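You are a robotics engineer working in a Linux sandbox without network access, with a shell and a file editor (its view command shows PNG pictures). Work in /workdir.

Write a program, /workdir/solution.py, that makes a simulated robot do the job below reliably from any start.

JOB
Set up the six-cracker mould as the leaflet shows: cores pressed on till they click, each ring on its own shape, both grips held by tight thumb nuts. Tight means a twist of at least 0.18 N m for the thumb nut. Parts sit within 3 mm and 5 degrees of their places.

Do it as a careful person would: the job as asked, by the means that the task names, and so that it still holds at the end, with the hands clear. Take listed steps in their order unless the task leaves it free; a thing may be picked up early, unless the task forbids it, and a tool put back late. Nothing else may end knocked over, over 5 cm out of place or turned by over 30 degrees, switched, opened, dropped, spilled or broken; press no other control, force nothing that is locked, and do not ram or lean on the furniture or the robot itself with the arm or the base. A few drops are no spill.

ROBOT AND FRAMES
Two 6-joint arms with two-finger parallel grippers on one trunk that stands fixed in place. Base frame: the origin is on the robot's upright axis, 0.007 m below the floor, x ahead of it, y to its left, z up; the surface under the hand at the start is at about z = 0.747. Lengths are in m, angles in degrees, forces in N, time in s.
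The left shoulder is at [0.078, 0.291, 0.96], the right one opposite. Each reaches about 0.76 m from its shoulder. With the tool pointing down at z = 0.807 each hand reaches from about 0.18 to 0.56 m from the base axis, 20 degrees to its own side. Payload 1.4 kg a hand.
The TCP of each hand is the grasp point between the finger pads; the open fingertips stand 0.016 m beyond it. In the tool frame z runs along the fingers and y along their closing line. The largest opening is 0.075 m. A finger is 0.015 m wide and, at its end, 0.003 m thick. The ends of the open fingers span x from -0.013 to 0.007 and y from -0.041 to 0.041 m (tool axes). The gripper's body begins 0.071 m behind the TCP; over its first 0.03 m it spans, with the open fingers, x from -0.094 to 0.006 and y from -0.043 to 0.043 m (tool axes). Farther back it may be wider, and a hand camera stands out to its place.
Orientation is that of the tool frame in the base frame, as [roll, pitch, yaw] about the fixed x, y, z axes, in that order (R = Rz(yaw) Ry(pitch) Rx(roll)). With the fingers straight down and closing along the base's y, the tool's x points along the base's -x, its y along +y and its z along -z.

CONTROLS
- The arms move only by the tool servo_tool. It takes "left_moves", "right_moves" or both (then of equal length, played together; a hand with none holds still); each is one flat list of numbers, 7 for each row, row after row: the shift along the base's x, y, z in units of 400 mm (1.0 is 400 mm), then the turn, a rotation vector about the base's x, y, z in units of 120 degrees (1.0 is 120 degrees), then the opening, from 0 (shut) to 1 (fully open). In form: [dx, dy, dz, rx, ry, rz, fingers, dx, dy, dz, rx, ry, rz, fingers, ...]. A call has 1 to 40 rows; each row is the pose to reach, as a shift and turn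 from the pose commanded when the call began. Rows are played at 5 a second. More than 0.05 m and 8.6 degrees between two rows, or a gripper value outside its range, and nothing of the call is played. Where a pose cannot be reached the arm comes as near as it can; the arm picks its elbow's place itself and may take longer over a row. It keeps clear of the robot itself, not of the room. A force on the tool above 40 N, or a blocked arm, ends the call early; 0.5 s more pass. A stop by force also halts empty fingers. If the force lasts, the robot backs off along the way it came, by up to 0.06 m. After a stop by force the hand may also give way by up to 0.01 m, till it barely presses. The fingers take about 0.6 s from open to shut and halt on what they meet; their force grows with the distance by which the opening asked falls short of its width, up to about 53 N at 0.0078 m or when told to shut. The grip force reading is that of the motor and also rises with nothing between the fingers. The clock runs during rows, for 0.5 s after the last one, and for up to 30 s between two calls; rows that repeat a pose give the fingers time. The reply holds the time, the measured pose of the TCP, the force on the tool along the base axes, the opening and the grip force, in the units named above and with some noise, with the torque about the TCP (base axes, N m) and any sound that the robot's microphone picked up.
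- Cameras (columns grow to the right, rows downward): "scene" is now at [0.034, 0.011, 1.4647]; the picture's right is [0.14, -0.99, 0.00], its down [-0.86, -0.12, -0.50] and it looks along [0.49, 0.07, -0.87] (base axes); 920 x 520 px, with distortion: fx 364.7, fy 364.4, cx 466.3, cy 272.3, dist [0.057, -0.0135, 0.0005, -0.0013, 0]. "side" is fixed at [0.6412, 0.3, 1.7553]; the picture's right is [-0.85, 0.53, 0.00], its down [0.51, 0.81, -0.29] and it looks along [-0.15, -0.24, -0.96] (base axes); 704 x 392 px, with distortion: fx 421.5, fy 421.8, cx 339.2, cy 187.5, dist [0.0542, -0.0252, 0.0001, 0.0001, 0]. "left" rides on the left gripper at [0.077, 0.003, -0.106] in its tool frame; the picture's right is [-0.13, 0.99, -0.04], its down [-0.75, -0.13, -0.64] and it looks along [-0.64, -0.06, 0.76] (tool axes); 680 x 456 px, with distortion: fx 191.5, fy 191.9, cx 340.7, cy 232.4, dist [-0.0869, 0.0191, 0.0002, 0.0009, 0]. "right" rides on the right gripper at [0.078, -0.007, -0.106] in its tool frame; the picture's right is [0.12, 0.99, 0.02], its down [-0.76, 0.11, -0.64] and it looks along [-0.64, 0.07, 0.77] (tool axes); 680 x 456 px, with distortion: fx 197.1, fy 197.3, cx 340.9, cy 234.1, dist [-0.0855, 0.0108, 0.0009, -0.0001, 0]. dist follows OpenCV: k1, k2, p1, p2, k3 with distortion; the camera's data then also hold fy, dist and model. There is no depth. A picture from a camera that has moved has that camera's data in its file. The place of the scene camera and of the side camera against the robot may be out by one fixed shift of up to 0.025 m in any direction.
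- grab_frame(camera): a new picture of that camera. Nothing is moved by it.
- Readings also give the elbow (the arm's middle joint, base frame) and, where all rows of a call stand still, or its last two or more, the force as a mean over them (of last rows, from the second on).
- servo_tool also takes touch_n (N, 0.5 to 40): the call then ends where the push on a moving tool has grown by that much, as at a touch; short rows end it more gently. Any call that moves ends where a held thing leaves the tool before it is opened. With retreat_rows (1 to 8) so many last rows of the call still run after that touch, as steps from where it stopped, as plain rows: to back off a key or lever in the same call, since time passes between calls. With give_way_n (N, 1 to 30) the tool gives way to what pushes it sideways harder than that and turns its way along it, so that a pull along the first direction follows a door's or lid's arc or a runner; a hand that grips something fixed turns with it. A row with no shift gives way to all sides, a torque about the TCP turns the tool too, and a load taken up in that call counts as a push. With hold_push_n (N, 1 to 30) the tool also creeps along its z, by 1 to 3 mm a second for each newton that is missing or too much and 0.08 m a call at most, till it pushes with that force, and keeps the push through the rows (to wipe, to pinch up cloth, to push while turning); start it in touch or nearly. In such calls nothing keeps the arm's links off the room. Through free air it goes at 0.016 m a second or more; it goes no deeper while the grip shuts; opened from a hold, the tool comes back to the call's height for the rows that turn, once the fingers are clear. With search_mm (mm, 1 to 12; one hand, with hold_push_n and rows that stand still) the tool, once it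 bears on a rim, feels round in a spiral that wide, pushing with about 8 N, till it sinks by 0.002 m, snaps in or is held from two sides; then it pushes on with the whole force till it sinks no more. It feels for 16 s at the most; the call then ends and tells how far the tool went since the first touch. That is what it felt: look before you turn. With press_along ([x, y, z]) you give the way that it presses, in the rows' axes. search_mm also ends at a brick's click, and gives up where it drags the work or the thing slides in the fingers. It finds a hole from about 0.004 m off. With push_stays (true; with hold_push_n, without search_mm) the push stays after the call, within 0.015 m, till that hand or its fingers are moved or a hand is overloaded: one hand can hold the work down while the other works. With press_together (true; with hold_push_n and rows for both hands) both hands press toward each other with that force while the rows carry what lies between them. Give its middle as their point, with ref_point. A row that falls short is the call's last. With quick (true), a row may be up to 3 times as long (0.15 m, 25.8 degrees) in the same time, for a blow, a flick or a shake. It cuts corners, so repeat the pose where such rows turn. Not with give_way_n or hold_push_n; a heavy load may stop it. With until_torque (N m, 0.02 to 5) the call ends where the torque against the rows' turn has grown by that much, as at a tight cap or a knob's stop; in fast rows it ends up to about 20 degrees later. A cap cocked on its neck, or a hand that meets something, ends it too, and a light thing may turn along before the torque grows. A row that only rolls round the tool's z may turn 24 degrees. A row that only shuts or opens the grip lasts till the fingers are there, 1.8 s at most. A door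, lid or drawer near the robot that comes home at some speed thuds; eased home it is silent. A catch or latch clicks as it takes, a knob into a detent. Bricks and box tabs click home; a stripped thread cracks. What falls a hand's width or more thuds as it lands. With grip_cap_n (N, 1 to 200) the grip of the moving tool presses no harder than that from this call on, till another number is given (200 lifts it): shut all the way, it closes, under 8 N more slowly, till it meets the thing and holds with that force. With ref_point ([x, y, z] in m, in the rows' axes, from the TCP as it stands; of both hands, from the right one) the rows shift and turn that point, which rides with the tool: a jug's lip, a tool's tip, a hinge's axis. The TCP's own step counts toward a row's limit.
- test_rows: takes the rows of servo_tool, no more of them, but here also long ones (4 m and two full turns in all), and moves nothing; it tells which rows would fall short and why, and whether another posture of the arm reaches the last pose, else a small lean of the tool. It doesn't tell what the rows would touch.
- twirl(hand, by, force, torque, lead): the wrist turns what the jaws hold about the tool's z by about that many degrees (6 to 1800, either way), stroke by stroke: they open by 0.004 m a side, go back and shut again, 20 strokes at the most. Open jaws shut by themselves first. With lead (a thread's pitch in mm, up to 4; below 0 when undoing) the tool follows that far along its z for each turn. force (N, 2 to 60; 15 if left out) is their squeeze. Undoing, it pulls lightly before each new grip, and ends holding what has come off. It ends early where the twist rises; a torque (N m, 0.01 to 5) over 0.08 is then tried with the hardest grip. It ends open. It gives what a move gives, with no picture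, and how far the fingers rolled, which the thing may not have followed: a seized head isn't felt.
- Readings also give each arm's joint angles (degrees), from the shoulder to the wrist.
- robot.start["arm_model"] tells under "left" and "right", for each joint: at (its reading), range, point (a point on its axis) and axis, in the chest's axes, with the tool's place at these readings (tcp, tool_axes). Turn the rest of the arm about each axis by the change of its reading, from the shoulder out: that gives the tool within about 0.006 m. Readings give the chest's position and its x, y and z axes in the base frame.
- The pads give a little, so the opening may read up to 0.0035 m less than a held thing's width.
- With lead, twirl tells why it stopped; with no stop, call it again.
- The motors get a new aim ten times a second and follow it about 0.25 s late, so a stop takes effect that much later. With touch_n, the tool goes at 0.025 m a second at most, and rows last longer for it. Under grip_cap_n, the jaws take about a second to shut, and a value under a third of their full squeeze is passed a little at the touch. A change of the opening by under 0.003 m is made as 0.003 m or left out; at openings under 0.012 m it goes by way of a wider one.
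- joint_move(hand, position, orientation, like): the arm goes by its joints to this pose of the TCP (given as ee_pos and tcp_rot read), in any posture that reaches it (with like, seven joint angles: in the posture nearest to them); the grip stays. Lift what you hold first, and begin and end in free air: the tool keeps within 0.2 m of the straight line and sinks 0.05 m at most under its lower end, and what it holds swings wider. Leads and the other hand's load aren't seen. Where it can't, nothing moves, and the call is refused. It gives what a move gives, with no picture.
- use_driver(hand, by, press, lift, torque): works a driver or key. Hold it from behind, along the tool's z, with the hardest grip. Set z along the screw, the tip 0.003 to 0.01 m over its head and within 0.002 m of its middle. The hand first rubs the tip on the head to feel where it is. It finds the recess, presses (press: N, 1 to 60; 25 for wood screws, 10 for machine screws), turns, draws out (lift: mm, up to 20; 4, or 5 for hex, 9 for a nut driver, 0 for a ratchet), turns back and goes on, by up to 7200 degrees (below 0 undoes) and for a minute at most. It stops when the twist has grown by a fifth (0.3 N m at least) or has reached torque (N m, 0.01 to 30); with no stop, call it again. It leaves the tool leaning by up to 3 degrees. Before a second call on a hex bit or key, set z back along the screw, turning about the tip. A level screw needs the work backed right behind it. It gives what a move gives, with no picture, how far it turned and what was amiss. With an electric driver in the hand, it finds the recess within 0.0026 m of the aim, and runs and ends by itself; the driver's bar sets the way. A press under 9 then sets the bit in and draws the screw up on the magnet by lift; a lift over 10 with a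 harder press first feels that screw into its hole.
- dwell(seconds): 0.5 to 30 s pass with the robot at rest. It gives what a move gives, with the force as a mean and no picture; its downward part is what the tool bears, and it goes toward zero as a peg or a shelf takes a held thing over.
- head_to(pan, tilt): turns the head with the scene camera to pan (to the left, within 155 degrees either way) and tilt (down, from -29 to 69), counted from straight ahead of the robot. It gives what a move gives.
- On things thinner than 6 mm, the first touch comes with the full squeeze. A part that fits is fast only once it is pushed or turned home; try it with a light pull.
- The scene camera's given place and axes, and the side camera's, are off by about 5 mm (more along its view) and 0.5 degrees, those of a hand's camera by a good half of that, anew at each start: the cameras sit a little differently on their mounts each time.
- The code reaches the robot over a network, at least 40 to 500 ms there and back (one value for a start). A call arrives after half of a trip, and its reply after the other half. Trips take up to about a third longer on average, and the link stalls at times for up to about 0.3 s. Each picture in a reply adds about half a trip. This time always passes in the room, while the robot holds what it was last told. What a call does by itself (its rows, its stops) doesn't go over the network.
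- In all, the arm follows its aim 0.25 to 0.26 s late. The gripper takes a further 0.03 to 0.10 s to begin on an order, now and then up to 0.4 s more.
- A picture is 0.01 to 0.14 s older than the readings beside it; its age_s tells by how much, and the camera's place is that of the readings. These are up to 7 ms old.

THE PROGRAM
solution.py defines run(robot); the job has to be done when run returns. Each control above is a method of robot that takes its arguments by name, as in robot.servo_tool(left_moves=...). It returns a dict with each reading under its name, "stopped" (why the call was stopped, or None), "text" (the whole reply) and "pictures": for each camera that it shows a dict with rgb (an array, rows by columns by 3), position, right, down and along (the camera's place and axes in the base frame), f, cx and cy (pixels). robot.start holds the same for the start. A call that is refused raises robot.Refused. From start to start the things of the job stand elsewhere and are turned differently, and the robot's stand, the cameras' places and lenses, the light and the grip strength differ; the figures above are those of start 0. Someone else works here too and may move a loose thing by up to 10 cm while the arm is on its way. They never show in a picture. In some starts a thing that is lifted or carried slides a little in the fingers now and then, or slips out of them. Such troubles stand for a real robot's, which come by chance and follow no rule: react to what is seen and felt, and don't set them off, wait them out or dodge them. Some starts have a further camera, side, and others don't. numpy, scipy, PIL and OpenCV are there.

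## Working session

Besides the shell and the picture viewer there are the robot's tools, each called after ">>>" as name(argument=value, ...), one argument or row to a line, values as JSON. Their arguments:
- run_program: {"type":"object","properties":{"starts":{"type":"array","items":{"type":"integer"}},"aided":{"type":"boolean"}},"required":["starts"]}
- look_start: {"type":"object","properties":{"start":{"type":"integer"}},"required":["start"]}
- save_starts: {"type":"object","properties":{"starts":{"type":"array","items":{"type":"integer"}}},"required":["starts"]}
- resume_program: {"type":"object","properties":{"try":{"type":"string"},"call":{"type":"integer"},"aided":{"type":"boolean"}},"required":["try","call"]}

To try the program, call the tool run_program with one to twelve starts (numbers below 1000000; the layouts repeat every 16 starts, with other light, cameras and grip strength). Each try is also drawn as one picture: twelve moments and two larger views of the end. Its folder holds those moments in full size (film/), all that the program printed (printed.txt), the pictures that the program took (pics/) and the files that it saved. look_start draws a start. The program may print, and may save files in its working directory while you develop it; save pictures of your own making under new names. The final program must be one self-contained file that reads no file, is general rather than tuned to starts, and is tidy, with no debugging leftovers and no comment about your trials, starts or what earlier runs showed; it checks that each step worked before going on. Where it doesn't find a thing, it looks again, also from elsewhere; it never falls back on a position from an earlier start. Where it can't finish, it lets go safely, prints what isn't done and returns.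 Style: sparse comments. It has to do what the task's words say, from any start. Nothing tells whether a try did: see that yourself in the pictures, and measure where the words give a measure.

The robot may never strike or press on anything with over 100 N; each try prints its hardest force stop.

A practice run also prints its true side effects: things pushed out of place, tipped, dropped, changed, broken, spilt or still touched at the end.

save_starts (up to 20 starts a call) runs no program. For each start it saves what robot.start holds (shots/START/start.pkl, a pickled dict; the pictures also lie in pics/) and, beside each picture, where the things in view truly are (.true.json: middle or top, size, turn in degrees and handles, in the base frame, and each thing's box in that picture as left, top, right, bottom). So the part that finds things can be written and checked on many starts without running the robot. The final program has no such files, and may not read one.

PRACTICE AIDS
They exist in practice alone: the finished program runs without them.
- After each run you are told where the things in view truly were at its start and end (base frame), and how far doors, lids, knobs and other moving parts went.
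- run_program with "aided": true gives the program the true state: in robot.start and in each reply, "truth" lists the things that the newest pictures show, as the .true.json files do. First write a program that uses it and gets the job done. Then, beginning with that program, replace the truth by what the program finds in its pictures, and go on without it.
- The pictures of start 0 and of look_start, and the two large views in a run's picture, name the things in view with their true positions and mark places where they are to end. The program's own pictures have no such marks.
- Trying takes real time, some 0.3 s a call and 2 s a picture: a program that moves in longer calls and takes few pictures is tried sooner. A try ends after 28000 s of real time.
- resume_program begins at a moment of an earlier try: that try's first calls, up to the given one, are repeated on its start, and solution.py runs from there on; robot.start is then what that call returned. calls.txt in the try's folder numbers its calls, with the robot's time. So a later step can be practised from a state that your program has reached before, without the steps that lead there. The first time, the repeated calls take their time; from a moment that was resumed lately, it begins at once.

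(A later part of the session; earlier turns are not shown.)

```bash
cd /workdir && cat dev/src/a_geometry.py dev/src/b_vision.py dev/src/c_parts.py
```

```text
"""Sets up the six-cracker mould: cores, rings, grips and thumb nuts, in the leaflet's order."""
import functools
import itertools
from collections import namedtuple

import cv2
import numpy as np
from scipy.linalg import block_diag
from scipy.ndimage import gaussian_filter1d
from scipy.optimize import least_squares
from scipy.spatial import ConvexHull
from scipy.spatial.transform import Rotation

rad, deg, norm = np.radians, np.degrees, np.linalg.norm
UP = np.array([0.0, 0.0, 1.0])


class Trouble(Exception):
    """A step did not work; it may be tried again."""


# ---------------------------------------------------------------- poses

def rot_x(a):
    c, s = np.cos(a), np.sin(a)
    return np.array([[1, 0, 0], [0, c, -s], [0, s, c]])


def rot_y(a):
    c, s = np.cos(a), np.sin(a)
    return np.array([[c, 0, s], [0, 1, 0], [-s, 0, c]])


def rot_z(a):
    c, s = np.cos(a), np.sin(a)
    return np.array([[c, -s, 0], [s, c, 0], [0, 0, 1]])


def rot(vector):
    return cv2.Rodrigues(np.array(vector, float))[0]


def rotvec(R):
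    return Rotation.from_matrix(R).as_rotvec()


def pose(p=(0, 0, 0), R=np.eye(3)):
    T = np.zeros(np.broadcast_shapes(np.shape(p)[:-1], R.shape[:-2]) + (4, 4))
    T[..., :3, :3], T[..., :3, 3], T[..., 3, 3] = R, p, 1
    return T


def inv(T):
    return pose(-T[:3, :3].T @ T[:3, 3], T[:3, :3].T)


def apply(T, X):
    return np.asarray(X, float) @ T[:3, :3].T + T[:3, 3]


def shifted(T, d):
    return pose(T[..., :3, 3] + d, T[..., :3, :3])


def wrap(a, period=2 * np.pi):
    return (a + period / 2) % period - period / 2


def heading(a):
    return np.array([np.cos(a), np.sin(a), 0.0])


def angle_of(v):
    return np.arctan2(v[1], v[0])


def yaw_of(T):
    return angle_of(T[:, 0])


def tilt_of(T):
    return np.arccos(np.clip(T[2, 2], -1, 1))


PINCH = np.array([0.001, 0, 0.008])


def hand_pose(point, azimuth, lean, roll=0.0):
    """The hand that pinches at a point: fingers leaning towards the azimuth, camera behind them. Takes arrays."""
    angles = np.stack(np.broadcast_arrays(azimuth, np.pi - lean, roll), -1)
    R = Rotation.from_euler("ZYZ", angles.reshape(-1, 3)).as_matrix().reshape(angles.shape + (3,))
    return pose(point - R @ PINCH, R)


def azimuth_of(T):
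    return angle_of(T[:, 1]) - np.pi / 2


# ---------------------------------------------------------------- arm kinematics

JOINT_MIN = rad([-120, -45, 24, -87, -87, -117])
JOINT_MAX = rad([120, 115, 160, 87, 87, 117])
UPPER_ARM, FOREARM, WRIST = 0.264, np.array([-0.06, 0, 0.245]), 0.074
TOOL = np.array([0.044, 0, 0.1663])


def arm_root(side):
    return np.array([0.06, -0.3 * side, 0.96])


def chain(side, q):
    """Tool pose, and the axis and a point of each joint."""
    R = rot_z(side * q[0])
    points = [arm_root(side)]
    axes = [side * UP, R[:, 1], R[:, 1], R[:, 1]]
    for link, angle in (([0.02, 0, 0], q[1]), ([0, 0, UPPER_ARM], q[2]), (FOREARM, q[3])):
        points.append(points[-1] + R @ link)
        R = R @ rot_y(angle)
    points += [points[-1] + WRIST * R[:, 2]] * 2
    axes.append(side * R[:, 0])
    R = R @ rot_x(side * q[4])
    axes.append(side * R[:, 2])
    R = R @ rot_z(side * q[5])
    return pose(points[-1] + R @ TOOL, R), np.array(axes), np.array(points)


def forward(side, q):
    return chain(side, q)[0]


def jacobian(side, q, point):
    _, axes, points = chain(side, q)
    return np.hstack([np.cross(axes, point - points), axes]).T


def inverse(side, T):
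    """Elbow-up joint angles for one or many tool poses; NaN where a pose is too far."""
    x, y, z = np.moveaxis(T[..., :3, 3] - T[..., :3, :3] @ TOOL - arm_root(side), -1, 0)
    base = np.arctan2(y, x)
    c, s = np.cos(base)[..., None], np.sin(base)[..., None]
    ahead, across = c * T[..., 0, :3] + s * T[..., 1, :3], c * T[..., 1, :3] - s * T[..., 0, :3]
    pitch = np.arctan2(ahead[..., 2], T[..., 2, 2]) % (2 * np.pi)
    r, z = np.hypot(x, y) - 0.02 - WRIST * np.sin(pitch), z - WRIST * np.cos(pitch)
    fore = norm(FOREARM)
    c = (r * r + z * z - UPPER_ARM ** 2 - fore ** 2) / (2 * UPPER_ARM * fore)
    bend = np.arccos(np.where(abs(c) <= 1, c, np.nan))
    shoulder = np.arctan2(r, z) - np.arctan2(fore * np.sin(bend), UPPER_ARM + fore * c)
    elbow = bend + np.arctan2(-FOREARM[0], FOREARM[2])
    return np.stack([side * base, shoulder, elbow, pitch - shoulder - elbow, -side * np.arcsin(np.clip(across[..., 2], -1, 1)),
                     side * np.arctan2(across[..., 0], across[..., 1])], -1)


# ---------------------------------------------------------------- shapes

class Prism:
    """Upright prism over a convex outline. It is hollow if it has a wall, and its top edge may be bevelled."""

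    def __init__(self, colour, sides, width, low, high, wall=0.0, length=None, centre=(0, 0), turn=0.0, bevel=0.0):
        self.colour, self.low, self.high, self.wall = colour, low, high, wall
        angles = turn + 2 * np.pi * np.arange(sides) / sides
        self.normals = n = np.c_[np.cos(angles), np.sin(angles), np.zeros(sides)]
        half = np.full(sides, width / 2)
        half[1::2] = (length or width) / 2
        self.offsets = half + n[:, :2] @ centre
        self.centre = np.array([*centre, (low + high) / 2])
        profile = [(0, low), (0, high - bevel)] + [(bevel, high)] * bool(bevel) + [(wall, high), (wall, low)] * bool(wall)
        self.rims = [self.corners(self.offsets - inset) + z * UP for inset, z in profile]
        self.faces = [-UP, n] + [n + UP] * bool(bevel) + [UP] + [-n, -UP] * bool(wall)
        self.points = np.vstack([self.rims[0], self.rims[0] + (high - low) * UP])
        self.radius = norm(self.points - self.centre, axis=1).max()

    def moved(self, d):
        return Prism(self.colour, len(self.normals), 2 * self.offsets[0], self.low + d[2], self.high + d[2], self.wall,
                     2 * self.offsets[1], d[:2], angle_of(self.normals[0]))

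    def corners(self, offsets):
        a, b = np.roll(self.normals, 1, 0), self.normals
        da, db = np.roll(offsets, 1), offsets
        det = a[:, 0] * b[:, 1] - a[:, 1] * b[:, 0]
        return np.c_[(da * b[:, 1] - db * a[:, 1]) / det, (db * a[:, 0] - da * b[:, 0]) / det, 0 * det]

    def silhouette(self, eye, step):
        """Points along the outline seen from eye, and the outward direction across the line of sight."""
        foot, n = self.rims[0], self.normals
        facing = n @ eye > self.offsets
        edge = (facing != np.roll(facing, 1)) & (self.high > self.low)
        starts, ends, outs = [foot[edge]], [self.rims[1][edge]], [(n + np.roll(n, 1, 0))[edge]]
        for rim, face, next_face in zip(self.rims, self.faces, self.faces[1:]):
            edge = ((eye - rim) * face).sum(1) * ((eye - rim) * next_face).sum(1) < 0
            starts.append(rim[edge])
            ends.append(np.roll(rim, -1, 0)[edge])
            outs.append((face + next_face)[edge])
        starts, runs, outs = np.vstack(starts), np.vstack(ends) - np.vstack(starts), np.vstack(outs)
        lengths = norm(np.cross(runs, starts - eye), axis=1) / norm(starts - eye, axis=1) + 1e-9
        total = np.cumsum(lengths)
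        s = np.arange(step / 2, total[-1], step)
        i = np.searchsorted(total, s)
        X = starts[i] + runs[i] * (1 - (total[i] - s) / lengths[i])[:, None]
        out = np.cross(runs[i], X - eye)
        return X, out * (np.sign((out * outs[i]).sum(1)) / norm(out, axis=1))[:, None]

    def hit(self, eye, X):
        """Where the rays from eye through X first meet the prism: 1 at X, infinite for a miss."""
        def span(normals, offsets):
            rate = (X - eye) @ normals.T + 1e-15
            t = (offsets - normals @ eye) / rate
            return np.where(rate < 0, t, -np.inf).max(1), np.where(rate > 0, t, np.inf).min(1)

        first, last = span(np.vstack([self.normals, UP, -UP]), np.r_[self.offsets, self.high, -self.low])
        if self.wall:
            enter, leave = span(self.normals, self.offsets - self.wall)
            first = np.where((enter < first) & (first < leave), leave, first)
        return np.where((first <= last) & (first > 0), first, np.inf)


# ---------------------------------------------------------------- pictures

# Each colour is a stretch in (red against green, yellow against blue), as logarithms.
COLOURS = {
    "white": [(0.0, 0.0), (0.02, 0.06)],
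    "board": [(0.22, 0.45), (0.28, 0.62)],
    "table": [(-0.30, -0.25), (-0.35, -0.60)],
    "green": [(-0.35, 0.25), (-0.55, 0.65)],
    "pink": [(0.45, -0.05), (1.00, -0.10)],
    "yellow": [(0.12, 1.00), (0.30, 1.50)],
    "brown": [(0.62, 0.45), (0.85, 0.75)],
}
GROUNDS = ("white", "board", "table")
CHROMA_STEP, CHROMA_BINS = 0.025, 160
GAMMA = 1.3
SWELL = 4.0


def chroma(rgb, white):
    L = np.log(rgb / white + 8)
    return np.stack([L[..., 0] - L[..., 1], (L[..., 0] + L[..., 1]) / 2 - L[..., 2]], -1)


class Palette:
    """What the colours of the job look like to one camera."""

    def __init__(self):
        self.white = np.ones(3, np.float32)
        self.colours = {name: np.array(ends) for name, ends in COLOURS.items()}
        self.update()

    def update(self):
        axis = (np.arange(CHROMA_BINS) - CHROMA_BINS / 2 + 0.5) * CHROMA_STEP
        grid = np.stack(np.meshgrid(axis, axis, indexing="ij"), -1)
        far = {}
        for name, shades in self.colours.items():
            for a, b in zip(shades, shades[1:]):
                t = np.clip((grid - a) @ (b - a) / ((b - a) @ (b - a) + 1e-9), 0, 1)
                far[name] = np.minimum(far.get(name, np.inf), norm((grid - a - t[..., None] * (b - a)) * [1.4, 1], axis=-1))
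        self.tables = {}
        for name, own in far.items():
            other = np.min([d * (1 if n in GROUNDS else 2) for n, d in far.items() if n != name], 0)
            self.tables[name] = np.clip(0.5 + 1.2 * (other - own) / (other + own + 1e-6), 0, 1).astype(np.float32).ravel()
        # White in the shade takes on much of the colour round it.
        tinge = np.max([grid @ c.mean(0) / norm(c.mean(0)) ** 2 for name, c in self.colours.items() if name != "white"], 0)
        self.tables["white"] = np.clip(1.3 - 1.2 * tinge, 0, 1).astype(np.float32).ravel()


class View:
    """A picture and the pose of its camera. Pixels that the robot itself hides are blind."""

    def __init__(self, picture, T, palette):
        self.rgb = np.asarray(picture["rgb"], np.float32)
        self.T, self.palette = T, palette
        self.focal = np.array([picture["f"], picture.get("fy", picture["f"])])
        self.middle = np.array([picture["cx"], picture["cy"]])
        self.dist = np.array(picture.get("dist", np.zeros(5)), float)
        self.blind = np.zeros(self.rgb.shape[:2], np.float32)
        self.maps, self.bins = {}, None

    @property
    def eye(self):
        return self.T[:3, 3]

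    def project(self, X):
        c = (X - self.eye) @ self.T[:3, :3]
        depth = np.maximum(c[..., 2], 1e-4)
        x, y = c[..., 0] / depth, c[..., 1] / depth
        k1, k2, p1, p2, k3 = self.dist
        r = np.minimum(x * x + y * y, 6.0)
        g = 1 + r * (k1 + r * (k2 + r * k3))
        u = np.stack([x * g + 2 * p1 * x * y + p2 * (r + 2 * x * x), y * g + 2 * p2 * x * y + p1 * (r + 2 * y * y)], -1)
        return np.where((r < 6)[..., None], u, 9 * u / norm(u + 1e-9, axis=-1, keepdims=True)) * self.focal + self.middle

    def on_level(self, pixels, z):
        """The points at height z that these pixels show."""
        u = (np.array(pixels, float).reshape(-1, 1, 2) - self.middle) / self.focal
        rays = np.c_[cv2.undistortPoints(u, np.eye(3), self.dist)[:, 0], np.ones(len(u))] @ self.T[:3, :3].T
        return self.eye + rays * ((z - self.eye[2]) / np.minimum(rays[:, 2], -0.02))[:, None]

    def pixel_size(self, point):
        return norm(point - self.eye) / self.focal[0]

    def sample(self, image, pixels, outside=0.0):
        grid = pixels.astype(np.float32).reshape(-1, pixels.shape[-2], 2)
        if not grid.size:
            return np.zeros(pixels.shape[:-1] + image.shape[2:], np.float32)
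        values = cv2.remap(image, grid, None, cv2.INTER_LINEAR, borderValue=outside)
        return values.reshape(pixels.shape[:-1] + image.shape[2:])

    def sees(self, pixels):
        return self.sample(self.blind, pixels, 1.0) < 0.01

    def likeness(self, colour):
        """For each pixel, from 0 to 1, how much it has that colour."""
        if self.bins is None:
            cell = np.clip(chroma(self.rgb, self.palette.white) / CHROMA_STEP + CHROMA_BINS / 2, 0, CHROMA_BINS - 1)
            self.bins = cell[..., 0].astype(int) * CHROMA_BINS + cell[..., 1].astype(int)
        if colour not in self.maps:
            self.maps[colour] = self.palette.tables[colour][self.bins]
            if colour == "white":
                self.maps[colour] *= np.clip(self.rgb[..., 1] / 20 - 1, 0, 1)
        return self.maps[colour]

    def repaint(self):
        self.maps, self.bins = {}, None

    def mask(self, X, margin):
        """The pixels that a convex body ahead of the camera covers."""
        hull = cv2.convexHull(self.project(X).round().astype(np.int32))
        image = cv2.fillConvexPoly(np.zeros(self.blind.shape, np.uint8), hull, 1)
        return cv2.polylines(image, [hull], True, 1, 2 * margin) > 0

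    def cover(self, X, margin):
        """The same for a body that may reach behind the camera."""
        def ahead(points):
            local = (points - self.eye) @ self.T[:3, :3]
            return points[2.3 * local[:, 2] > norm(local[:, :2], axis=1)]

        if len(ahead(X)) < len(X):
            X = ahead(np.linspace(X[:, None], X[None], 9).reshape(-1, 3))
        return self.mask(X, margin) if len(X) >= 3 else np.zeros(self.blind.shape, bool)

    def hide(self, X, margin):
        self.blind[self.cover(X, margin)] = 1

    def blobs(self, colour, least):
        count, _, stats, centres = cv2.connectedComponentsWithStats(
            ((self.likeness(colour) > 0.5) & (self.blind == 0)).astype(np.uint8))
        keep = [i for i in range(1, count) if stats[i, cv2.CC_STAT_AREA] >= least]
        return centres[keep], stats[keep, cv2.CC_STAT_AREA]


# ---------------------------------------------------------------- fitting shapes to pictures

def outline(view, shape, T, others=(), gap=2.5):
    """The visible outline of a shape at pose T: points and directions in its own frame, and colours."""
    eye = apply(inv(T), view.eye)
    parts = []
    for prism in shape:
        size = view.pixel_size(apply(T, prism.centre))
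        X, out = prism.silhouette(eye, max(gap * size, min(prism.radius / 12, 0.006)))
        if prism.wall:
            keep = np.isinf(prism.hit(eye, X + 1.5 * size * out))
            X, out = X[keep], out[keep]
        parts.append((X, out * size, np.full(len(X), prism.colour, object), np.full(len(X), id(prism))))
    X, out, colours, owners = (np.concatenate(p) for p in zip(*parts))
    world = apply(T, X - out)
    sight = world - view.eye
    keep = np.ones(len(X), bool)
    for other, place in [(shape, T), *others]:
        local, local_eye = apply(inv(place), world), apply(inv(place), view.eye)
        for prism in other:
            near = norm(np.cross(apply(place, prism.centre) - view.eye, sight), axis=1) < prism.radius * norm(sight, axis=1)
            near &= owners != id(prism)
            if near.any():
                keep[near] &= prism.hit(local_eye, local[near]) > 1
    return X[keep], out[keep], colours[keep]


def contrast(view, edge, T, shifts=np.zeros((1, 3)), depth=1.5):
    """How well an outline parts its colour from the rest, for each shift; and the share that is in view."""
    X, out, colours = edge
    total, seen = np.zeros(len(shifts)), np.zeros(len(shifts))
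    for colour in set(colours):
        own = colours == colour
        inner, outer = (view.project(apply(T, X[own] + s * depth * out[own]) + shifts[:, None]) for s in (-1, 1))
        visible = view.sees(inner) & view.sees(outer)
        like = view.likeness(colour)
        total += ((view.sample(like, inner) - view.sample(like, outer)) * visible).sum(1)
        seen += visible.sum(1)
    return total / np.maximum(seen, 0.5 * len(X) + 1), seen / (len(X) + 1e-9)


def disc(radius, step, heights=(0,)):
    axis = np.arange(-np.ceil(radius / step), np.ceil(radius / step) + 1) * step
    return np.array([(x, y, z) for x in axis for y in axis for z in heights if np.hypot(x, y) <= radius + step / 2])


def search(views, shape, poses, radius, others=()):
    """These poses, each at its best shift of up to radius, the best first."""
    size = views[0].pixel_size(poses[0][:3, 3])
    step = max(1.5 * size, radius / 10)
    shifts = disc(radius, step, (0, -0.002, 0.002, -0.004, 0.004) if len(views) > 1 else (0,))
    found = []
    for T in poses:
        scores = np.mean([contrast(v, outline(v, shape, T, others, 4), T, shifts, max(1.5, 0.8 * step / size))[0] for v in views], 0)
        found.append((scores.max(), shifted(T, shifts[scores.argmax()])))
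    return sorted(found, key=lambda f: -f[0])


def find_edges(view, edge, T, reach):
    """Looks for the true edge across each point of an outline, up to reach pixels away."""
    X, out, colours = edge
    at = view.project(apply(T, X))
    along = view.project(apply(T, X + 0.1 * np.cross(out, (X - apply(inv(T), view.eye))) / norm(T[:3, 3] - view.eye))) - at
    across = np.c_[along[:, 1], -along[:, 0]] / (norm(along, axis=1, keepdims=True) + 1e-12)
    across *= np.sign(((view.project(apply(T, X + out)) - at) * across).sum(1))[:, None]
    steps = np.arange(-reach - 5, reach + 5.1, 0.5)
    lines = at[:, None] + steps[:, None] * across[:, None]
    like = np.zeros(lines.shape[:2])
    for colour in set(colours):
        like[colours == colour] = view.sample(view.likeness(colour), lines[colours == colour])
    sums = np.cumsum(like, 1)
    middle = np.arange(10, len(steps) - 10)
    drop = (sums[:, middle - 1] - sums[:, middle - 6] - sums[:, middle + 5] + sums[:, middle]) / 5
    best = (drop * (1 - 0.3 * (steps[middle] / reach) ** 2)).argmax(1)
    rows = np.arange(len(X))
    near = middle[best][:, None] + np.arange(-10, 11)
    window = lines[rows[:, None], near]
    rgb = view.sample(view.rgb, window) ** GAMMA * 255 ** (1 - GAMMA)

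    # The edge is placed by the part of the inner colour that shading of the outer one cannot produce.
    inner, outer = rgb[:, 4:7].mean(1), rgb[:, -6:-2].mean(1) + 1
    shade = outer / norm(outer, axis=1, keepdims=True)
    brighter = ((inner - outer) * shade).sum(1, keepdims=True) * shade
    hue = inner - outer - brighter
    signal = hue + brighter / (1 + (norm(hue, axis=1, keepdims=True) / 6) ** 4)
    slope = -gaussian_filter1d(np.einsum("nsc,nc->ns", rgb, signal), 1.6, order=1, mode="nearest")
    peak = slope[:, 6:-6].argmax(1) + 6
    before, top, after = (slope[rows, peak + i] for i in (-1, 0, 1))
    where = steps[near[rows, peak]] + 0.25 * (after - before) / np.maximum(2 * top - before - after, 1e-6)
    good = (drop[rows, best] > 0.35) & view.sees(window[:, 6:-6]).all(1) & (top >= np.maximum(before, after))
    return X[good], (at + where[:, None] * across)[good], across[good]


def twisted(T, d):
    return pose(T[:3, 3] + d[:3], rot(d[3:]) @ T[:3, :3])


def difference(A, B):
    return np.r_[A[:3, 3] - B[:3, 3], rotvec(A[:3, :3] @ B[:3, :3].T)]


class Fit:
    """Pose of a shape fitted to the edges in some views, held near T by sigma (shifts, then turns, in these axes).

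    Blur and shade move all edges in or out alike; that swell is fitted too, so that it does not pass for distance."""

    def __init__(self, views, shape, T, sigma, others=(), reaches=(5, 3, 2), axes=np.eye(3)):
        scaled = np.kron(np.eye(2), axes) / sigma
        prior, stiffness, swell = T, block_diag(scaled @ scaled.T, SWELL), 0.0
        for reach in reaches:
            edges = [outline(view, shape, T, others) for view in views]
            marks = [find_edges(view, edge, T, reach) for view, edge in zip(views, edges)]

            def misses(P):
                return swell + np.concatenate([((v.project(apply(P, X)) - at) * n).sum(1) for v, (X, at, n) in zip(views, marks)])

            for _ in range(3):
                miss = misses(T)
                J = np.stack([(misses(twisted(T, 1e-5 * d)) - miss) / 1e-5 for d in np.eye(6)] + [np.ones(len(miss))], 1)
                weight = 1 / (1 + (miss / (0.25 * reach)) ** 2) / (0.5 * reach) ** 2
                normal = J.T @ (J * weight[:, None])
                step = -np.linalg.solve(normal + stiffness, J.T @ (weight * miss) + stiffness @ np.r_[difference(T, prior), swell])
                T, swell = twisted(T, step[:6]), swell + step[6]
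        self.T, self.information = T, normal[:6, :6]
        self.swell = swell  # dev
        self.count = int((abs(miss) < 0.8).sum())
        self.share = self.count / (sum(len(edge[0]) for edge in edges) + 1e-9)
        self.score, self.seen = np.mean([contrast(v, edge, T) for v, edge in zip(views, edges)], 0)[:, 0]
        self.merit = (self.score + self.share / max(self.seen, 0.5)) / 2


# ---------------------------------------------------------------- the parts, at their nominal size

PAD_PLACES = [("green", 0.040, 0.078), ("pink", 0.040, 0.0), ("yellow", 0.040, -0.078),
              ("yellow", -0.040, 0.078), ("pink", -0.040, 0.0), ("green", -0.040, -0.078)]
SIDES = {"green": 4, "pink": 6, "yellow": 32}
PAD_WIDTH = {"green": 0.0408, "pink": 0.0429, "yellow": 0.0444}
PAD_TURN = {"green": 0.0, "pink": np.pi / 6, "yellow": 0.0}
RING_WIDTH = {"green": 0.052, "pink": 0.054, "yellow": 0.0566}
PLATE_TOP, PLATE_FOOT, PIN_TOP, STUD_TOP, STUD_Y, DOWEL_X = -0.006, -0.022, 0.010, 0.025, 0.146, 0.045
BOARD_THICKNESS, NUT_TRAVEL = 0.009, 0.005
FIRM_TWIST = 0.36  # as read, with the joints' friction: well over the 0.18 N m asked for
COUNTS = {"grip": 2, "green": 2, "pink": 2, "yellow": 2, "nut": 2, "core": 6}
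SYMMETRY = {"grip": 180, "green": 90, "pink": 60}


def part_shape(kind, k):
    """A loose part about its middle, as it stands in the mould. A core's hole is at its lower end."""
    if kind == "core":
        return [Prism("white", 24, k * 0.018, k * -0.013, k * 0.013, bevel=k * 0.0022)]
    if kind == "nut":
        return [Prism("yellow", 24, k * 0.026, k * -0.003, k * 0.0075, bevel=k * 0.0025)]
    if kind == "grip":
        return [Prism("brown", 4, k * 0.130, k * -0.010, k * 0.010, length=k * 0.036)]
    return [Prism(kind, SIDES[kind], k * RING_WIDTH[kind], k * -0.010, k * 0.010, k * 0.0027, turn=PAD_TURN[kind])]


def plate_shape(k):
    return [Prism("white", 4, k * 0.17, k * PLATE_FOOT, k * PLATE_TOP, length=k * 0.32)]


def pad_tops(k):
    """The coloured tops, in the plate's frame: origin between them, x away from the robot."""
    return [Prism(c, SIDES[c], k * PAD_WIDTH[c], 0, 0, centre=(k * x, k * y), turn=PAD_TURN[c]) for c, x, y in PAD_PLACES]


def plate_fittings(k):
    """What stands on the plate: pads, pins, dowels and studs."""
    posts = [(x, y, PIN_TOP) for _, x, y in PAD_PLACES]
    posts += [(x, y, PIN_TOP if x else STUD_TOP) for x in (-DOWEL_X, 0, DOWEL_X) for y in (-STUD_Y, STUD_Y)]
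    return pad_tops(k) + [Prism("white", 8, k * 0.006, 0, k * top, centre=(k * x, k * y)) for x, y, top in posts]


class Part:
    """A part to be put in. It is inspected once it is known which way up it lies, and verified once a hand has seen it."""

    def __init__(self, kind, k, T):
        self.kind, self.shape, self.T = kind, part_shape(kind, k), T
        self.body = self.shape[0]
        self.half_height = k * 0.0075 if kind == "nut" else self.body.high
        self.half_width = self.body.offsets.min()
        self.bulk = self.body.points * [1, 1, 0] + np.sign(self.body.points) * self.half_height * UP
        self.pinch = UP * (0.0105 - self.half_height if kind == "nut" else 0.003)
        self.azimuths = rad(np.arange(0, 360, SYMMETRY.get(kind, 15)))
        self.seat, self.inspected, self.verified, self.failures = None, kind != "core", False, 0

    @property
    def middle(self):
        return self.T[:3, 3]

    @property
    def lying(self):
        return abs(self.T[2, 2]) < 0.5

    @property
    def upright(self):
        return self.T[2, 2] >= 0.5

    @property
    def points(self):
        return apply(self.T, self.bulk)

    def attitudes(self):
        """The ways in which it may rest, as far as is known."""
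        if not self.inspected:
            return [np.eye(3)] + [rot_z(a) @ rot_y(np.pi / 2) for a in rad(np.arange(0, 180, 15))]
        if self.kind != "core":
            return [rot_z(a) for a in rad(np.arange(0, SYMMETRY.get(self.kind, 1), 5 if self.kind == "grip" else 10))]
        if self.lying:
            return [rot_z(angle_of(self.T[:, 2]) + a) @ rot_y(np.pi / 2) for a in rad(np.arange(-45, 46, 15))]
        return [rot_x(0 if self.upright else np.pi)]

    def settle(self, level):
        """It has been left on a surface, where it rocks onto its nearest face."""
        if self.lying:
            R, height = rot_z(angle_of(self.T[:, 2])) @ rot_y(np.pi / 2), self.half_width
        else:
            R, height = rot_z(yaw_of(self.T)), self.half_height
        self.T, self.inspected = pose([*self.middle[:2], level + height], R), self.kind != "core"


class Seat:
    """Where a part goes on the plate. It meets its pin, pad or stud at entry above that, and is clear of all at clear."""

    def __init__(self, kind, k, place, entry, clear):
        self.kind, self.place, self.entry, self.clear = kind, pose(k * np.array(place)), k * entry, k * clear
        self.part, self.done = None, False
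        along = [(x, 0, 0) for x in (0, 0, 0, 1, -1, 0, 2, -2)]
        self.tries = 0.001 * np.array(along) if kind != "nut" else 0.0005 * np.array([(0, 7, 0)] + 3 * along)

    def vacate(self):
        self.part.seat, self.part, self.done = None, None, False

    def hand_for(self, plate, T, hold):
        """The hand pose near T at which a part, held so, is in this seat."""
        goal = plate @ self.place
        off = inv(goal) @ T @ hold
        if tilt_of(off) > rad(14):
            raise Trouble(f"a {self.kind} has turned in the fingers")
        turn = np.cross(off[:3, 2], UP) - UP * (wrap(yaw_of(off), rad(SYMMETRY[self.kind])) if self.kind in SYMMETRY else 0)
        R = rot(goal[:3, :3] @ turn) @ T[:3, :3]
        return pose(goal[:3, 3] - R @ hold[:3, 3], R)

    def __str__(self):
        x, y = np.sign(self.place[:2, 3]).astype(int)
        return f"{['', 'far ', 'near '][x]}{['middle', 'left', 'right'][y]} {self.kind}{' ring' * (self.kind in SIDES)}"


def leaflet_steps(k):
    return [[Seat("core", k, (x, y, 0.013), 0.0095, 0.010) for _, x, y in PAD_PLACES],
            [Seat(colour, k, (x, y, 0.004), 0.006, 0.032) for colour, x, y in PAD_PLACES],
            [Seat("grip", k, (0, y, 0.004), 0.031, 0.031) for y in (STUD_Y, -STUD_Y)],
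            [Seat("nut", k, (0, y, 0.0265), 0.006, 0.006) for y in (STUD_Y, -STUD_Y)]]


def hole_darkness(view, core):
    """Which end of a core the camera sees, how squarely, and how much darker than its rim the middle of that end is."""
    eye = apply(inv(core.T), view.eye)
    end = np.sign(eye[2])
    circle = np.array([heading(a) for a in rad(np.arange(0, 360, 30))]) * core.half_width
    middles = disc(0.003, 0.0007)[:, None] + end * core.half_height * UP
    inner, rim = (view.sample(view.rgb, view.project(apply(core.T, middles + X))).mean(-1) + 5
                  for X in (np.vstack([0.1 * circle, 0.22 * circle]), 0.65 * circle))
    return end, (abs(eye[2]) - core.half_height) / norm(eye), 1 - (inner.mean(1) / np.percentile(rim, 20, axis=1)).min()


def find_plate(view, z, k, slack, others=()):
    """Pose of the plate from any two of its pads, or None. slack: how wrong the camera's pose may be, about 0.1 to 1."""
    shape, spots = pad_tops(k), {}
    for colour in SIDES:
        centres, areas = view.blobs(colour, 25)
        places = view.on_level(centres, z) if len(centres) else np.zeros((0, 3))
        spots[colour] = [p for p, a in zip(places, areas) if 0.1 < a * (view.pixel_size(p) / 0.04) ** 2 < 4]
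    guesses = []
    for (c1, *p1), (c2, *p2) in itertools.combinations(PAD_PLACES, 2):
        model = k * np.array([p1 + [0], p2 + [0]])
        for a, b in itertools.product(spots[c1], spots[c2]):
            stretch = norm(b - a) / norm(model[1] - model[0])
            R = rot_z(angle_of(b - a) - angle_of(model[1] - model[0]))
            if abs(stretch - 1) < 0.1 + 0.25 * slack and R[0, 0] > 0:
                origin = (a + b) / 2 - stretch * R @ model.mean(0)
                pads = [(c, origin + stretch * k * R @ [x, y, 0]) for c, x, y in PAD_PLACES]
                support = sum(max([0] + [1 - norm(p - s) / 0.025 for s in spots[c]]) for c, p in pads)
                guesses.append((support, pose(view.eye + (origin - view.eye) / stretch, R)))
    sigma = [0.05, 0.05, 0.05, 0.08 * slack, 0.08 * slack, 0.2]
    reaches = (10, 7, 5, 3, 2) if slack > 0.5 else (5, 3, 2)
    fits = [Fit([view], shape, T, sigma, others, reaches) for support, T in sorted(guesses, key=lambda g: -g[0])[:3] if support > 2.4]
    best = max(fits, key=lambda f: f.share, default=None)
    return best if best and best.share > 0.35 else None
```

```bash
cd /workdir && cat dev/src/d_arm.py dev/src/e_calib.py
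```

```text
# ---------------------------------------------------------------- arms

STIFFNESS = np.array([80.0, 80, 80, 10, 10, 10])
FULL_GAP = 0.075
SLIDING_LAG = rad([0.24, 0.8, 0.2, 0.2, 0.38, 0.34])
FINGER = np.array([(0.007, 0, 0.015), (-0.004, 0, 0.015), (0.007, 0.003, 0.015), (0.009, 0.022, -0.057),
                   (0.009, 0.023, -0.072), (0.009, 0, -0.072), (-0.06, 0, -0.07), (-0.06, 0.023, -0.07)])
PALM = np.array(list(itertools.product((0.008, -0.09), (-0.045, 0.045), (-0.068, -0.11))))
WRIST_BLOCK = np.array(list(itertools.product((-0.012, -0.075), (-0.032, 0.032), (-0.10, -0.19))))


def weight_torques(q):
    """Rough torque of gravity on the pitching joints and the wrist."""
    upper, fore, hand = q[1], q[1] + q[2], q[1] + q[2] + q[3]
    wrist = 1.3 * np.sin(hand) - 0.07 * np.cos(hand)
    elbow = wrist + 4.1 * np.sin(fore - 0.24)
    return np.array([0, elbow + 7 * np.sin(upper), elbow, wrist, 0.5 * np.sin(q[4]) * np.cos(hand), 0])


def camera_pose(picture):
    u, _, v = np.linalg.svd(np.array([picture["right"], picture["down"], picture["along"]], float).T)
    return pose(picture["position"], u @ v)


def servo(paths, may_stop=False, **options):
    """Plays a list of joint aims for each of one or two arms."""
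    arms = list(paths)
    paths = {arm: np.clip(paths[arm], JOINT_MIN + 0.005, JOINT_MAX - 0.005) for arm in arms}
    for first in range(0, len(paths[arms[0]]), 40):
        moves = {arm.name + "_moves": arm.rows(paths[arm][first:first + 40]) for arm in arms}
        reply = arms[0].robot.servo_tool(**moves, **options)
        for arm in arms:
            arm.aim = np.array(paths[arm][first:first + 40][-1])
            arm.read(reply)
            if reply["stopped"]:
                arm.aim, arm.aim_known = arm.q.copy(), False
        if reply["stopped"]:
            if not may_stop:
                raise Trouble(reply["stopped"])
            break
    return reply


class Arm:
    """One arm. Its joints are soft: aim is what they are told, q what the motors read, tool where the hand truly is."""

    def __init__(self, robot, name):
        self.robot, self.name, self.side = robot, name, {"left": -1, "right": 1}[name]
        self.root = arm_root(self.side)
        self.errors, self.lag = np.zeros(24), SLIDING_LAG.copy()
        self.held, self.hold, self.sounds = None, None, []
        self.palette, self.mount = Palette(), None
        self.read(robot.start)
        self.aim, self.aim_known = self.q.copy(), False
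        self.opening = FULL_GAP

    def read(self, reply):
        def value(key):
            return np.array(reply[f"{self.name}_{key}"], float)

        q = rad(np.delete(value("joint angles"), 2) - [0, 0, 0, 0, 90, 0])
        T = pose(value("ee_pos"), Rotation.from_euler("xyz", value("tcp_rot"), degrees=True).as_matrix())
        weight = np.array([10.0, 10, 10, 1, 1, 1])
        A = np.vstack([jacobian(self.side, q, T[:3, 3]) * weight[:, None], np.eye(6)])
        self.q = q + np.linalg.lstsq(A, np.r_[weight * difference(T, forward(self.side, q)), np.zeros(6)], rcond=None)[0]
        self.gap, self.twist = float(value("finger_gap")), value("torque")[2]
        self.sounds += [line for line in reply["text"].splitlines() if line.startswith("heard")]
        if self.held:
            self.held.T = self.tool @ self.hold

    @property
    def drive(self):
        return np.clip((self.aim - self.q) / rad(0.1), -1, 1)

    @property
    def camera_mount(self):
        return twisted(self.mount, self.errors[6:12])

    def joint_error(self, q, drive):
        """True angles minus readings: offsets, backlash and bending under the arm's weight."""
        offset, _, backlash, bending = self.errors.reshape(4, 6)
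        return offset - backlash * drive + bending * weight_torques(q)

    def true_pose(self, q, drive=0):
        return forward(self.side, q + self.joint_error(q, drive))

    @property
    def tool(self):
        return self.true_pose(self.q, self.drive)

    def pinch_jacobian(self, q):
        return jacobian(self.side, q + self.joint_error(q, 0), apply(self.true_pose(q), PINCH))[:3]

    def bearing(self, point):
        return angle_of(point[:3] - self.root)

    def distance(self, point):
        return norm((point[:3] - self.root)[:2])

    def spare(self, T):
        """The angle left to the nearest joint limit at each of these poses."""
        q = inverse(self.side, T) - self.errors[:6]
        return np.nan_to_num((np.minimum(q - JOINT_MIN, JOINT_MAX - q) * [1, 1, 0.5, 1, 1, 1]).min(-1), nan=-1.0)

    def solve(self, T, drive=0):
        if self.spare(T) < rad(-2.5):
            raise Trouble("a pose is out of reach")
        q = inverse(self.side, T)
        return q - self.joint_error(q, drive)

    def rows(self, path):
        start = forward(self.side, self.aim)
        steps = [difference(forward(self.side, q), start) for q in path]
        return [float(x) for d in steps for x in (*d[:3] / 0.4, *deg(d[3:]) / 120, self.opening / FULL_GAP)]

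    def line(self, start, end, speed=0.2, least=1):
        """Joint aims from start to end, at up to speed metres a second and easing in and out."""
        poses = [forward(self.side, q) for q in np.linspace(start, end, 9)]
        steps = np.array([difference(b, a) for a, b in zip(poses, poses[1:])])
        length = 8 * max(norm(steps[:, :3], axis=1).max(), 0.3 * norm(steps[:, 3:], axis=1).max())
        count = max(int(np.ceil(1.25 * length / (0.2 * speed))), least)
        return [start + (t - 0.25 * np.sin(2 * np.pi * t) / (2 * np.pi)) * (end - start) for t in np.arange(1, count + 1) / count]

    def reset_aim(self):
        """After a stop the aim is unknown; a joint move to where the arm stands sets it anew."""
        if self.aim_known:
            return
        T = forward(self.side, self.q)
        try:
            reply = self.robot.joint_move(hand=self.name, position=T[:3, 3].tolist(),
                                          orientation=Rotation.from_matrix(T[:3, :3]).as_euler("xyz", degrees=True).tolist())
        except self.robot.Refused:
            return
        self.aim, self.aim_known = self.q.copy(), not reply["stopped"]
        self.read(reply)

    def swing(self, *stations, speed=0.2):
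        self.reset_aim()
        return servo({self: [q for a, b in zip((self.aim,) + stations, stations) for q in self.line(a, b, speed)]})

    def descent(self, q):
        """A step of the joints that lowers the pinch straight by 3 cm with every joint turning, so that none sticks."""
        J, step, give = self.pinch_jacobian(q), rad([1.0, 2.8, 2.3, 0, 0, 2.0]), np.array([0.01, 1, 1, 100, 100, 0.01])
        return step + give * (J.T @ np.linalg.solve(J * give @ J.T, -0.03 * UP - J @ step))

    def above(self, q, height):
        for _ in range(3):
            q = q - self.descent(q) * height / 0.09
        return q

    def land(self, T, height=0.03, free=False):
        """Comes down to a pose from straight above it, allowing for the joints' friction. free: it meets nothing there."""
        self.reset_aim()
        way = np.clip(self.descent(self.solve(T)) / (2 * self.lag), -1, 1)
        goal = self.solve(T, way)
        path = self.line(self.aim, self.above(goal, height), 0.1, 4 if abs(self.gap - self.opening) > 0.01 and not self.held else 2)
        path += [self.above(goal, h) + way * self.lag for h in np.linspace(height, 0, int(height / 0.0075 + 1.5))[1:]]
        servo({self: path})
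        if free:
            self.lag = np.clip(self.lag + 0.15 * way * (goal - self.q), 0.4 * SLIDING_LAG, 1.8 * SLIDING_LAG)

    def rise(self, height):
        self.reset_aim()
        way = np.clip(self.descent(self.q) / (2 * self.lag), -1, 1)
        servo({self: [self.above(self.q, h) - way * self.lag for h in np.linspace(0, height, int(height / 0.01 + 2))[1:]]})

    def pushing(self, q, force):
        """The aim at which the arm, held up at q, bears straight down with this force."""
        return q - self.pinch_jacobian(q)[2] * force / STIFFNESS

    def bear(self, q, force, may_stop=False):
        return servo({self: self.line(self.aim, self.pushing(q, force), 0.1, 3)}, may_stop)

    def feel_for_hole(self):
        self.relax()
        servo({self: [self.aim] * 3}, True, hold_push_n=6, search_mm=4, press_along=[0, 0, -1])
        self.aim, self.aim_known = self.q.copy(), False

    def relax(self, opening=None):
        """Takes the load off what the hand touches, and then opens if told to."""
        self.reset_aim()
        servo({self: self.line(self.aim, self.q, 0.1, 2)})
        if opening:
            self.fingers(opening)

    def leading(self, T, distance, goal, direction):
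        """The aim that leads the hand from T along a direction; beyond the goal it only adds to the force."""
        q = self.solve(shifted(T, min(distance, max(goal, 0)) * direction))
        return q + self.pinch_jacobian(q).T @ direction * 500 * max(distance - max(goal, 0), 0) / STIFFNESS

    def grips(self, part):
        return abs(self.gap + 0.001 - 2 * part.half_width) < 0.0035

    def tracing(self, poses, force=0):
        """Aims that lead the hand through these poses against its friction."""
        qs = np.array([self.solve(T) for T in poses])
        ways = np.clip(np.gradient(qs, axis=0) / rad(0.1), -1, 1)
        path = [self.pushing(q, force) + way * self.lag for q, way in zip(qs, ways)]
        return self.line(self.aim, path[0]) + path[1:]

    def fingers(self, opening, force=200):
        self.opening = float(np.clip(opening, 0, FULL_GAP))
        servo({self: [self.aim] * 3}, grip_cap_n=force)

    def shoot(self):
        picture = self.robot.grab_frame(camera=self.name)["pictures"][self.name]
        if self.mount is None:
            self.mount = inv(forward(self.side, self.q)) @ camera_pose(picture)
        return picture, self.q, self.drive, self.gap

    def view(self, picture, q, drive, gap):
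        tool = self.true_pose(q, drive)
        view = View(picture, tool @ self.camera_mount, self.palette)
        view.tool = tool
        for side in (-1, 1):
            view.hide(apply(tool, (FINGER + [0, gap / 2, 0]) * [1, side, 1]), 2)
        for block in (PALM, WRIST_BLOCK):
            view.hide(apply(tool, block), 4)
        return view

    def look(self):
        return self.view(*self.shoot())


# ---------------------------------------------------------------- self-calibration on the plate

FINGER_TIP = np.array([0.0039, 0.0011, 0.0147])
ARM_MEAN = rad(np.r_[np.zeros(12), 0.09, 0, 0, 0, 0.04, 0, 0, 0, 0, 0.2, 0, 0])
ARM_SIGMA = np.r_[rad([1, 0.7, 0.7, 3, 3, 3]), [0.003] * 3, rad([0.35] * 3), rad([0.1, 0.02, 0.02, 0.05, 0.1, 0.1]),
                  rad([0.001, 0.02, 0.05, 0.2, 0.15, 0.001])]


def finger_tips(gap):
    return (FINGER_TIP + [0, gap / 2, 0]) * [[1, -1, 1], [1, 1, 1]]


def find_finger_tips(views, gap):
    """Pixels of the two open finger tips: they are what stays dark in all the views."""
    view, found = views[0], []
    for tip, root in zip(finger_tips(gap), finger_tips(gap + 0.008) - [0.004, 0, 0.033]):
        a, b = view.project(apply(view.tool, [tip, root]))
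        unit = (a - b) / norm(a - b) * view.focal[0] / 200
        along, across = np.arange(-22, 16, 0.2), np.arange(-20, 20, 0.2)
        grid = a + along[:, None, None] * unit + across[:, None] * [-unit[1], unit[0]]
        patch = np.percentile([v.sample(v.rgb, grid)[..., 1] for v in views], 70, axis=0)
        dark = patch < (np.percentile(patch[:40], 15) + np.median(patch[-50:])) / 2
        labels = cv2.connectedComponents(dark.astype(np.uint8))[1]
        finger = labels == np.bincount(labels[0], dark[0], 2).argmax()
        end = np.nonzero(finger.any(1))[0].max()
        if not 15 <= end < len(along) - 5:
            return None
        found.append(grid[end, int(round(np.nonzero(finger[end - 15:end + 1])[1].mean()))])
    return np.array(found)


class Sighting:
    """The plate as a hand's camera saw it, and the joint readings at that time."""

    def __init__(self, arm, shot, view, fit):
        self.arm, self.q, self.drive = arm, shot[1], shot[2]
        self.seen = inv(view.T) @ fit.T
        axes = np.kron(np.eye(2), view.T[:3, :3])
        lever = np.eye(6)
        lever[:3, 3:] = -np.cross(np.eye(3), self.seen[:3, 3])
        spread = np.linalg.inv(6 * axes.T @ fit.information @ axes + 1e-3 * np.eye(6))
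        self.weight = np.linalg.inv(np.linalg.cholesky(spread + lever @ np.diag([5e-4] * 3 + [2e-3] * 3) ** 2 @ lever.T))

    def miss(self, plate, k):
        camera = self.arm.true_pose(self.q, self.drive) @ self.arm.camera_mount
        return self.weight @ difference(inv(camera) @ plate, pose(k * self.seen[:3, 3], self.seen[:3, :3]))


def calibrate(sightings, tips, plate):
    """Fits the errors of the arms and their cameras; returns the plate's pose and the scale of the parts."""
    arms = list({s.arm: None for s in sightings})

    def misses(x, arm):
        arm.errors = x[5:].reshape(len(arms), -1)[arms.index(arm)]
        rows = [s.miss(pose(x[:3], rot_z(x[3])), x[4]) for s in sightings if s.arm is arm]
        if arm in tips:
            lens, gap, pixels = tips[arm]
            rows.append((lens.project(apply(lens.T @ inv(arm.camera_mount), finger_tips(gap))) - pixels).ravel() / 0.5)
        return np.concatenate(rows)

    x = np.r_[plate[:3, 3], yaw_of(plate), 1.0, np.tile(ARM_MEAN, len(arms))]
    mean, stiffness = x.copy(), np.diag(np.r_[[0.1] * 5, np.tile(ARM_SIGMA, len(arms))] ** -2.0)
    for softness in (1000, 30, 8, 3, 3, 3):
        A, b = stiffness.copy(), stiffness @ (x - mean)
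        for i, arm in enumerate(arms):
            own = np.r_[:5, 5 + i * len(ARM_SIGMA) + np.arange(len(ARM_SIGMA))]
            miss = misses(x, arm)
            J = np.stack([misses(x + 1e-6 * d, arm) - miss for d in np.eye(len(x))[own]], 1) / 1e-6
            weight = 1 / (1 + (miss / softness) ** 2)
            A[np.ix_(own, own)] += J.T @ (J * weight[:, None])
            b[own] += J.T @ (weight * miss)
        x = x - np.linalg.solve(A, b)
    if max(np.median(abs(misses(x, arm))) for arm in arms) > 2:
        raise Trouble("the hands' cameras disagree with the joints")
    return pose(x[:3], rot_z(x[3])), x[4]
```

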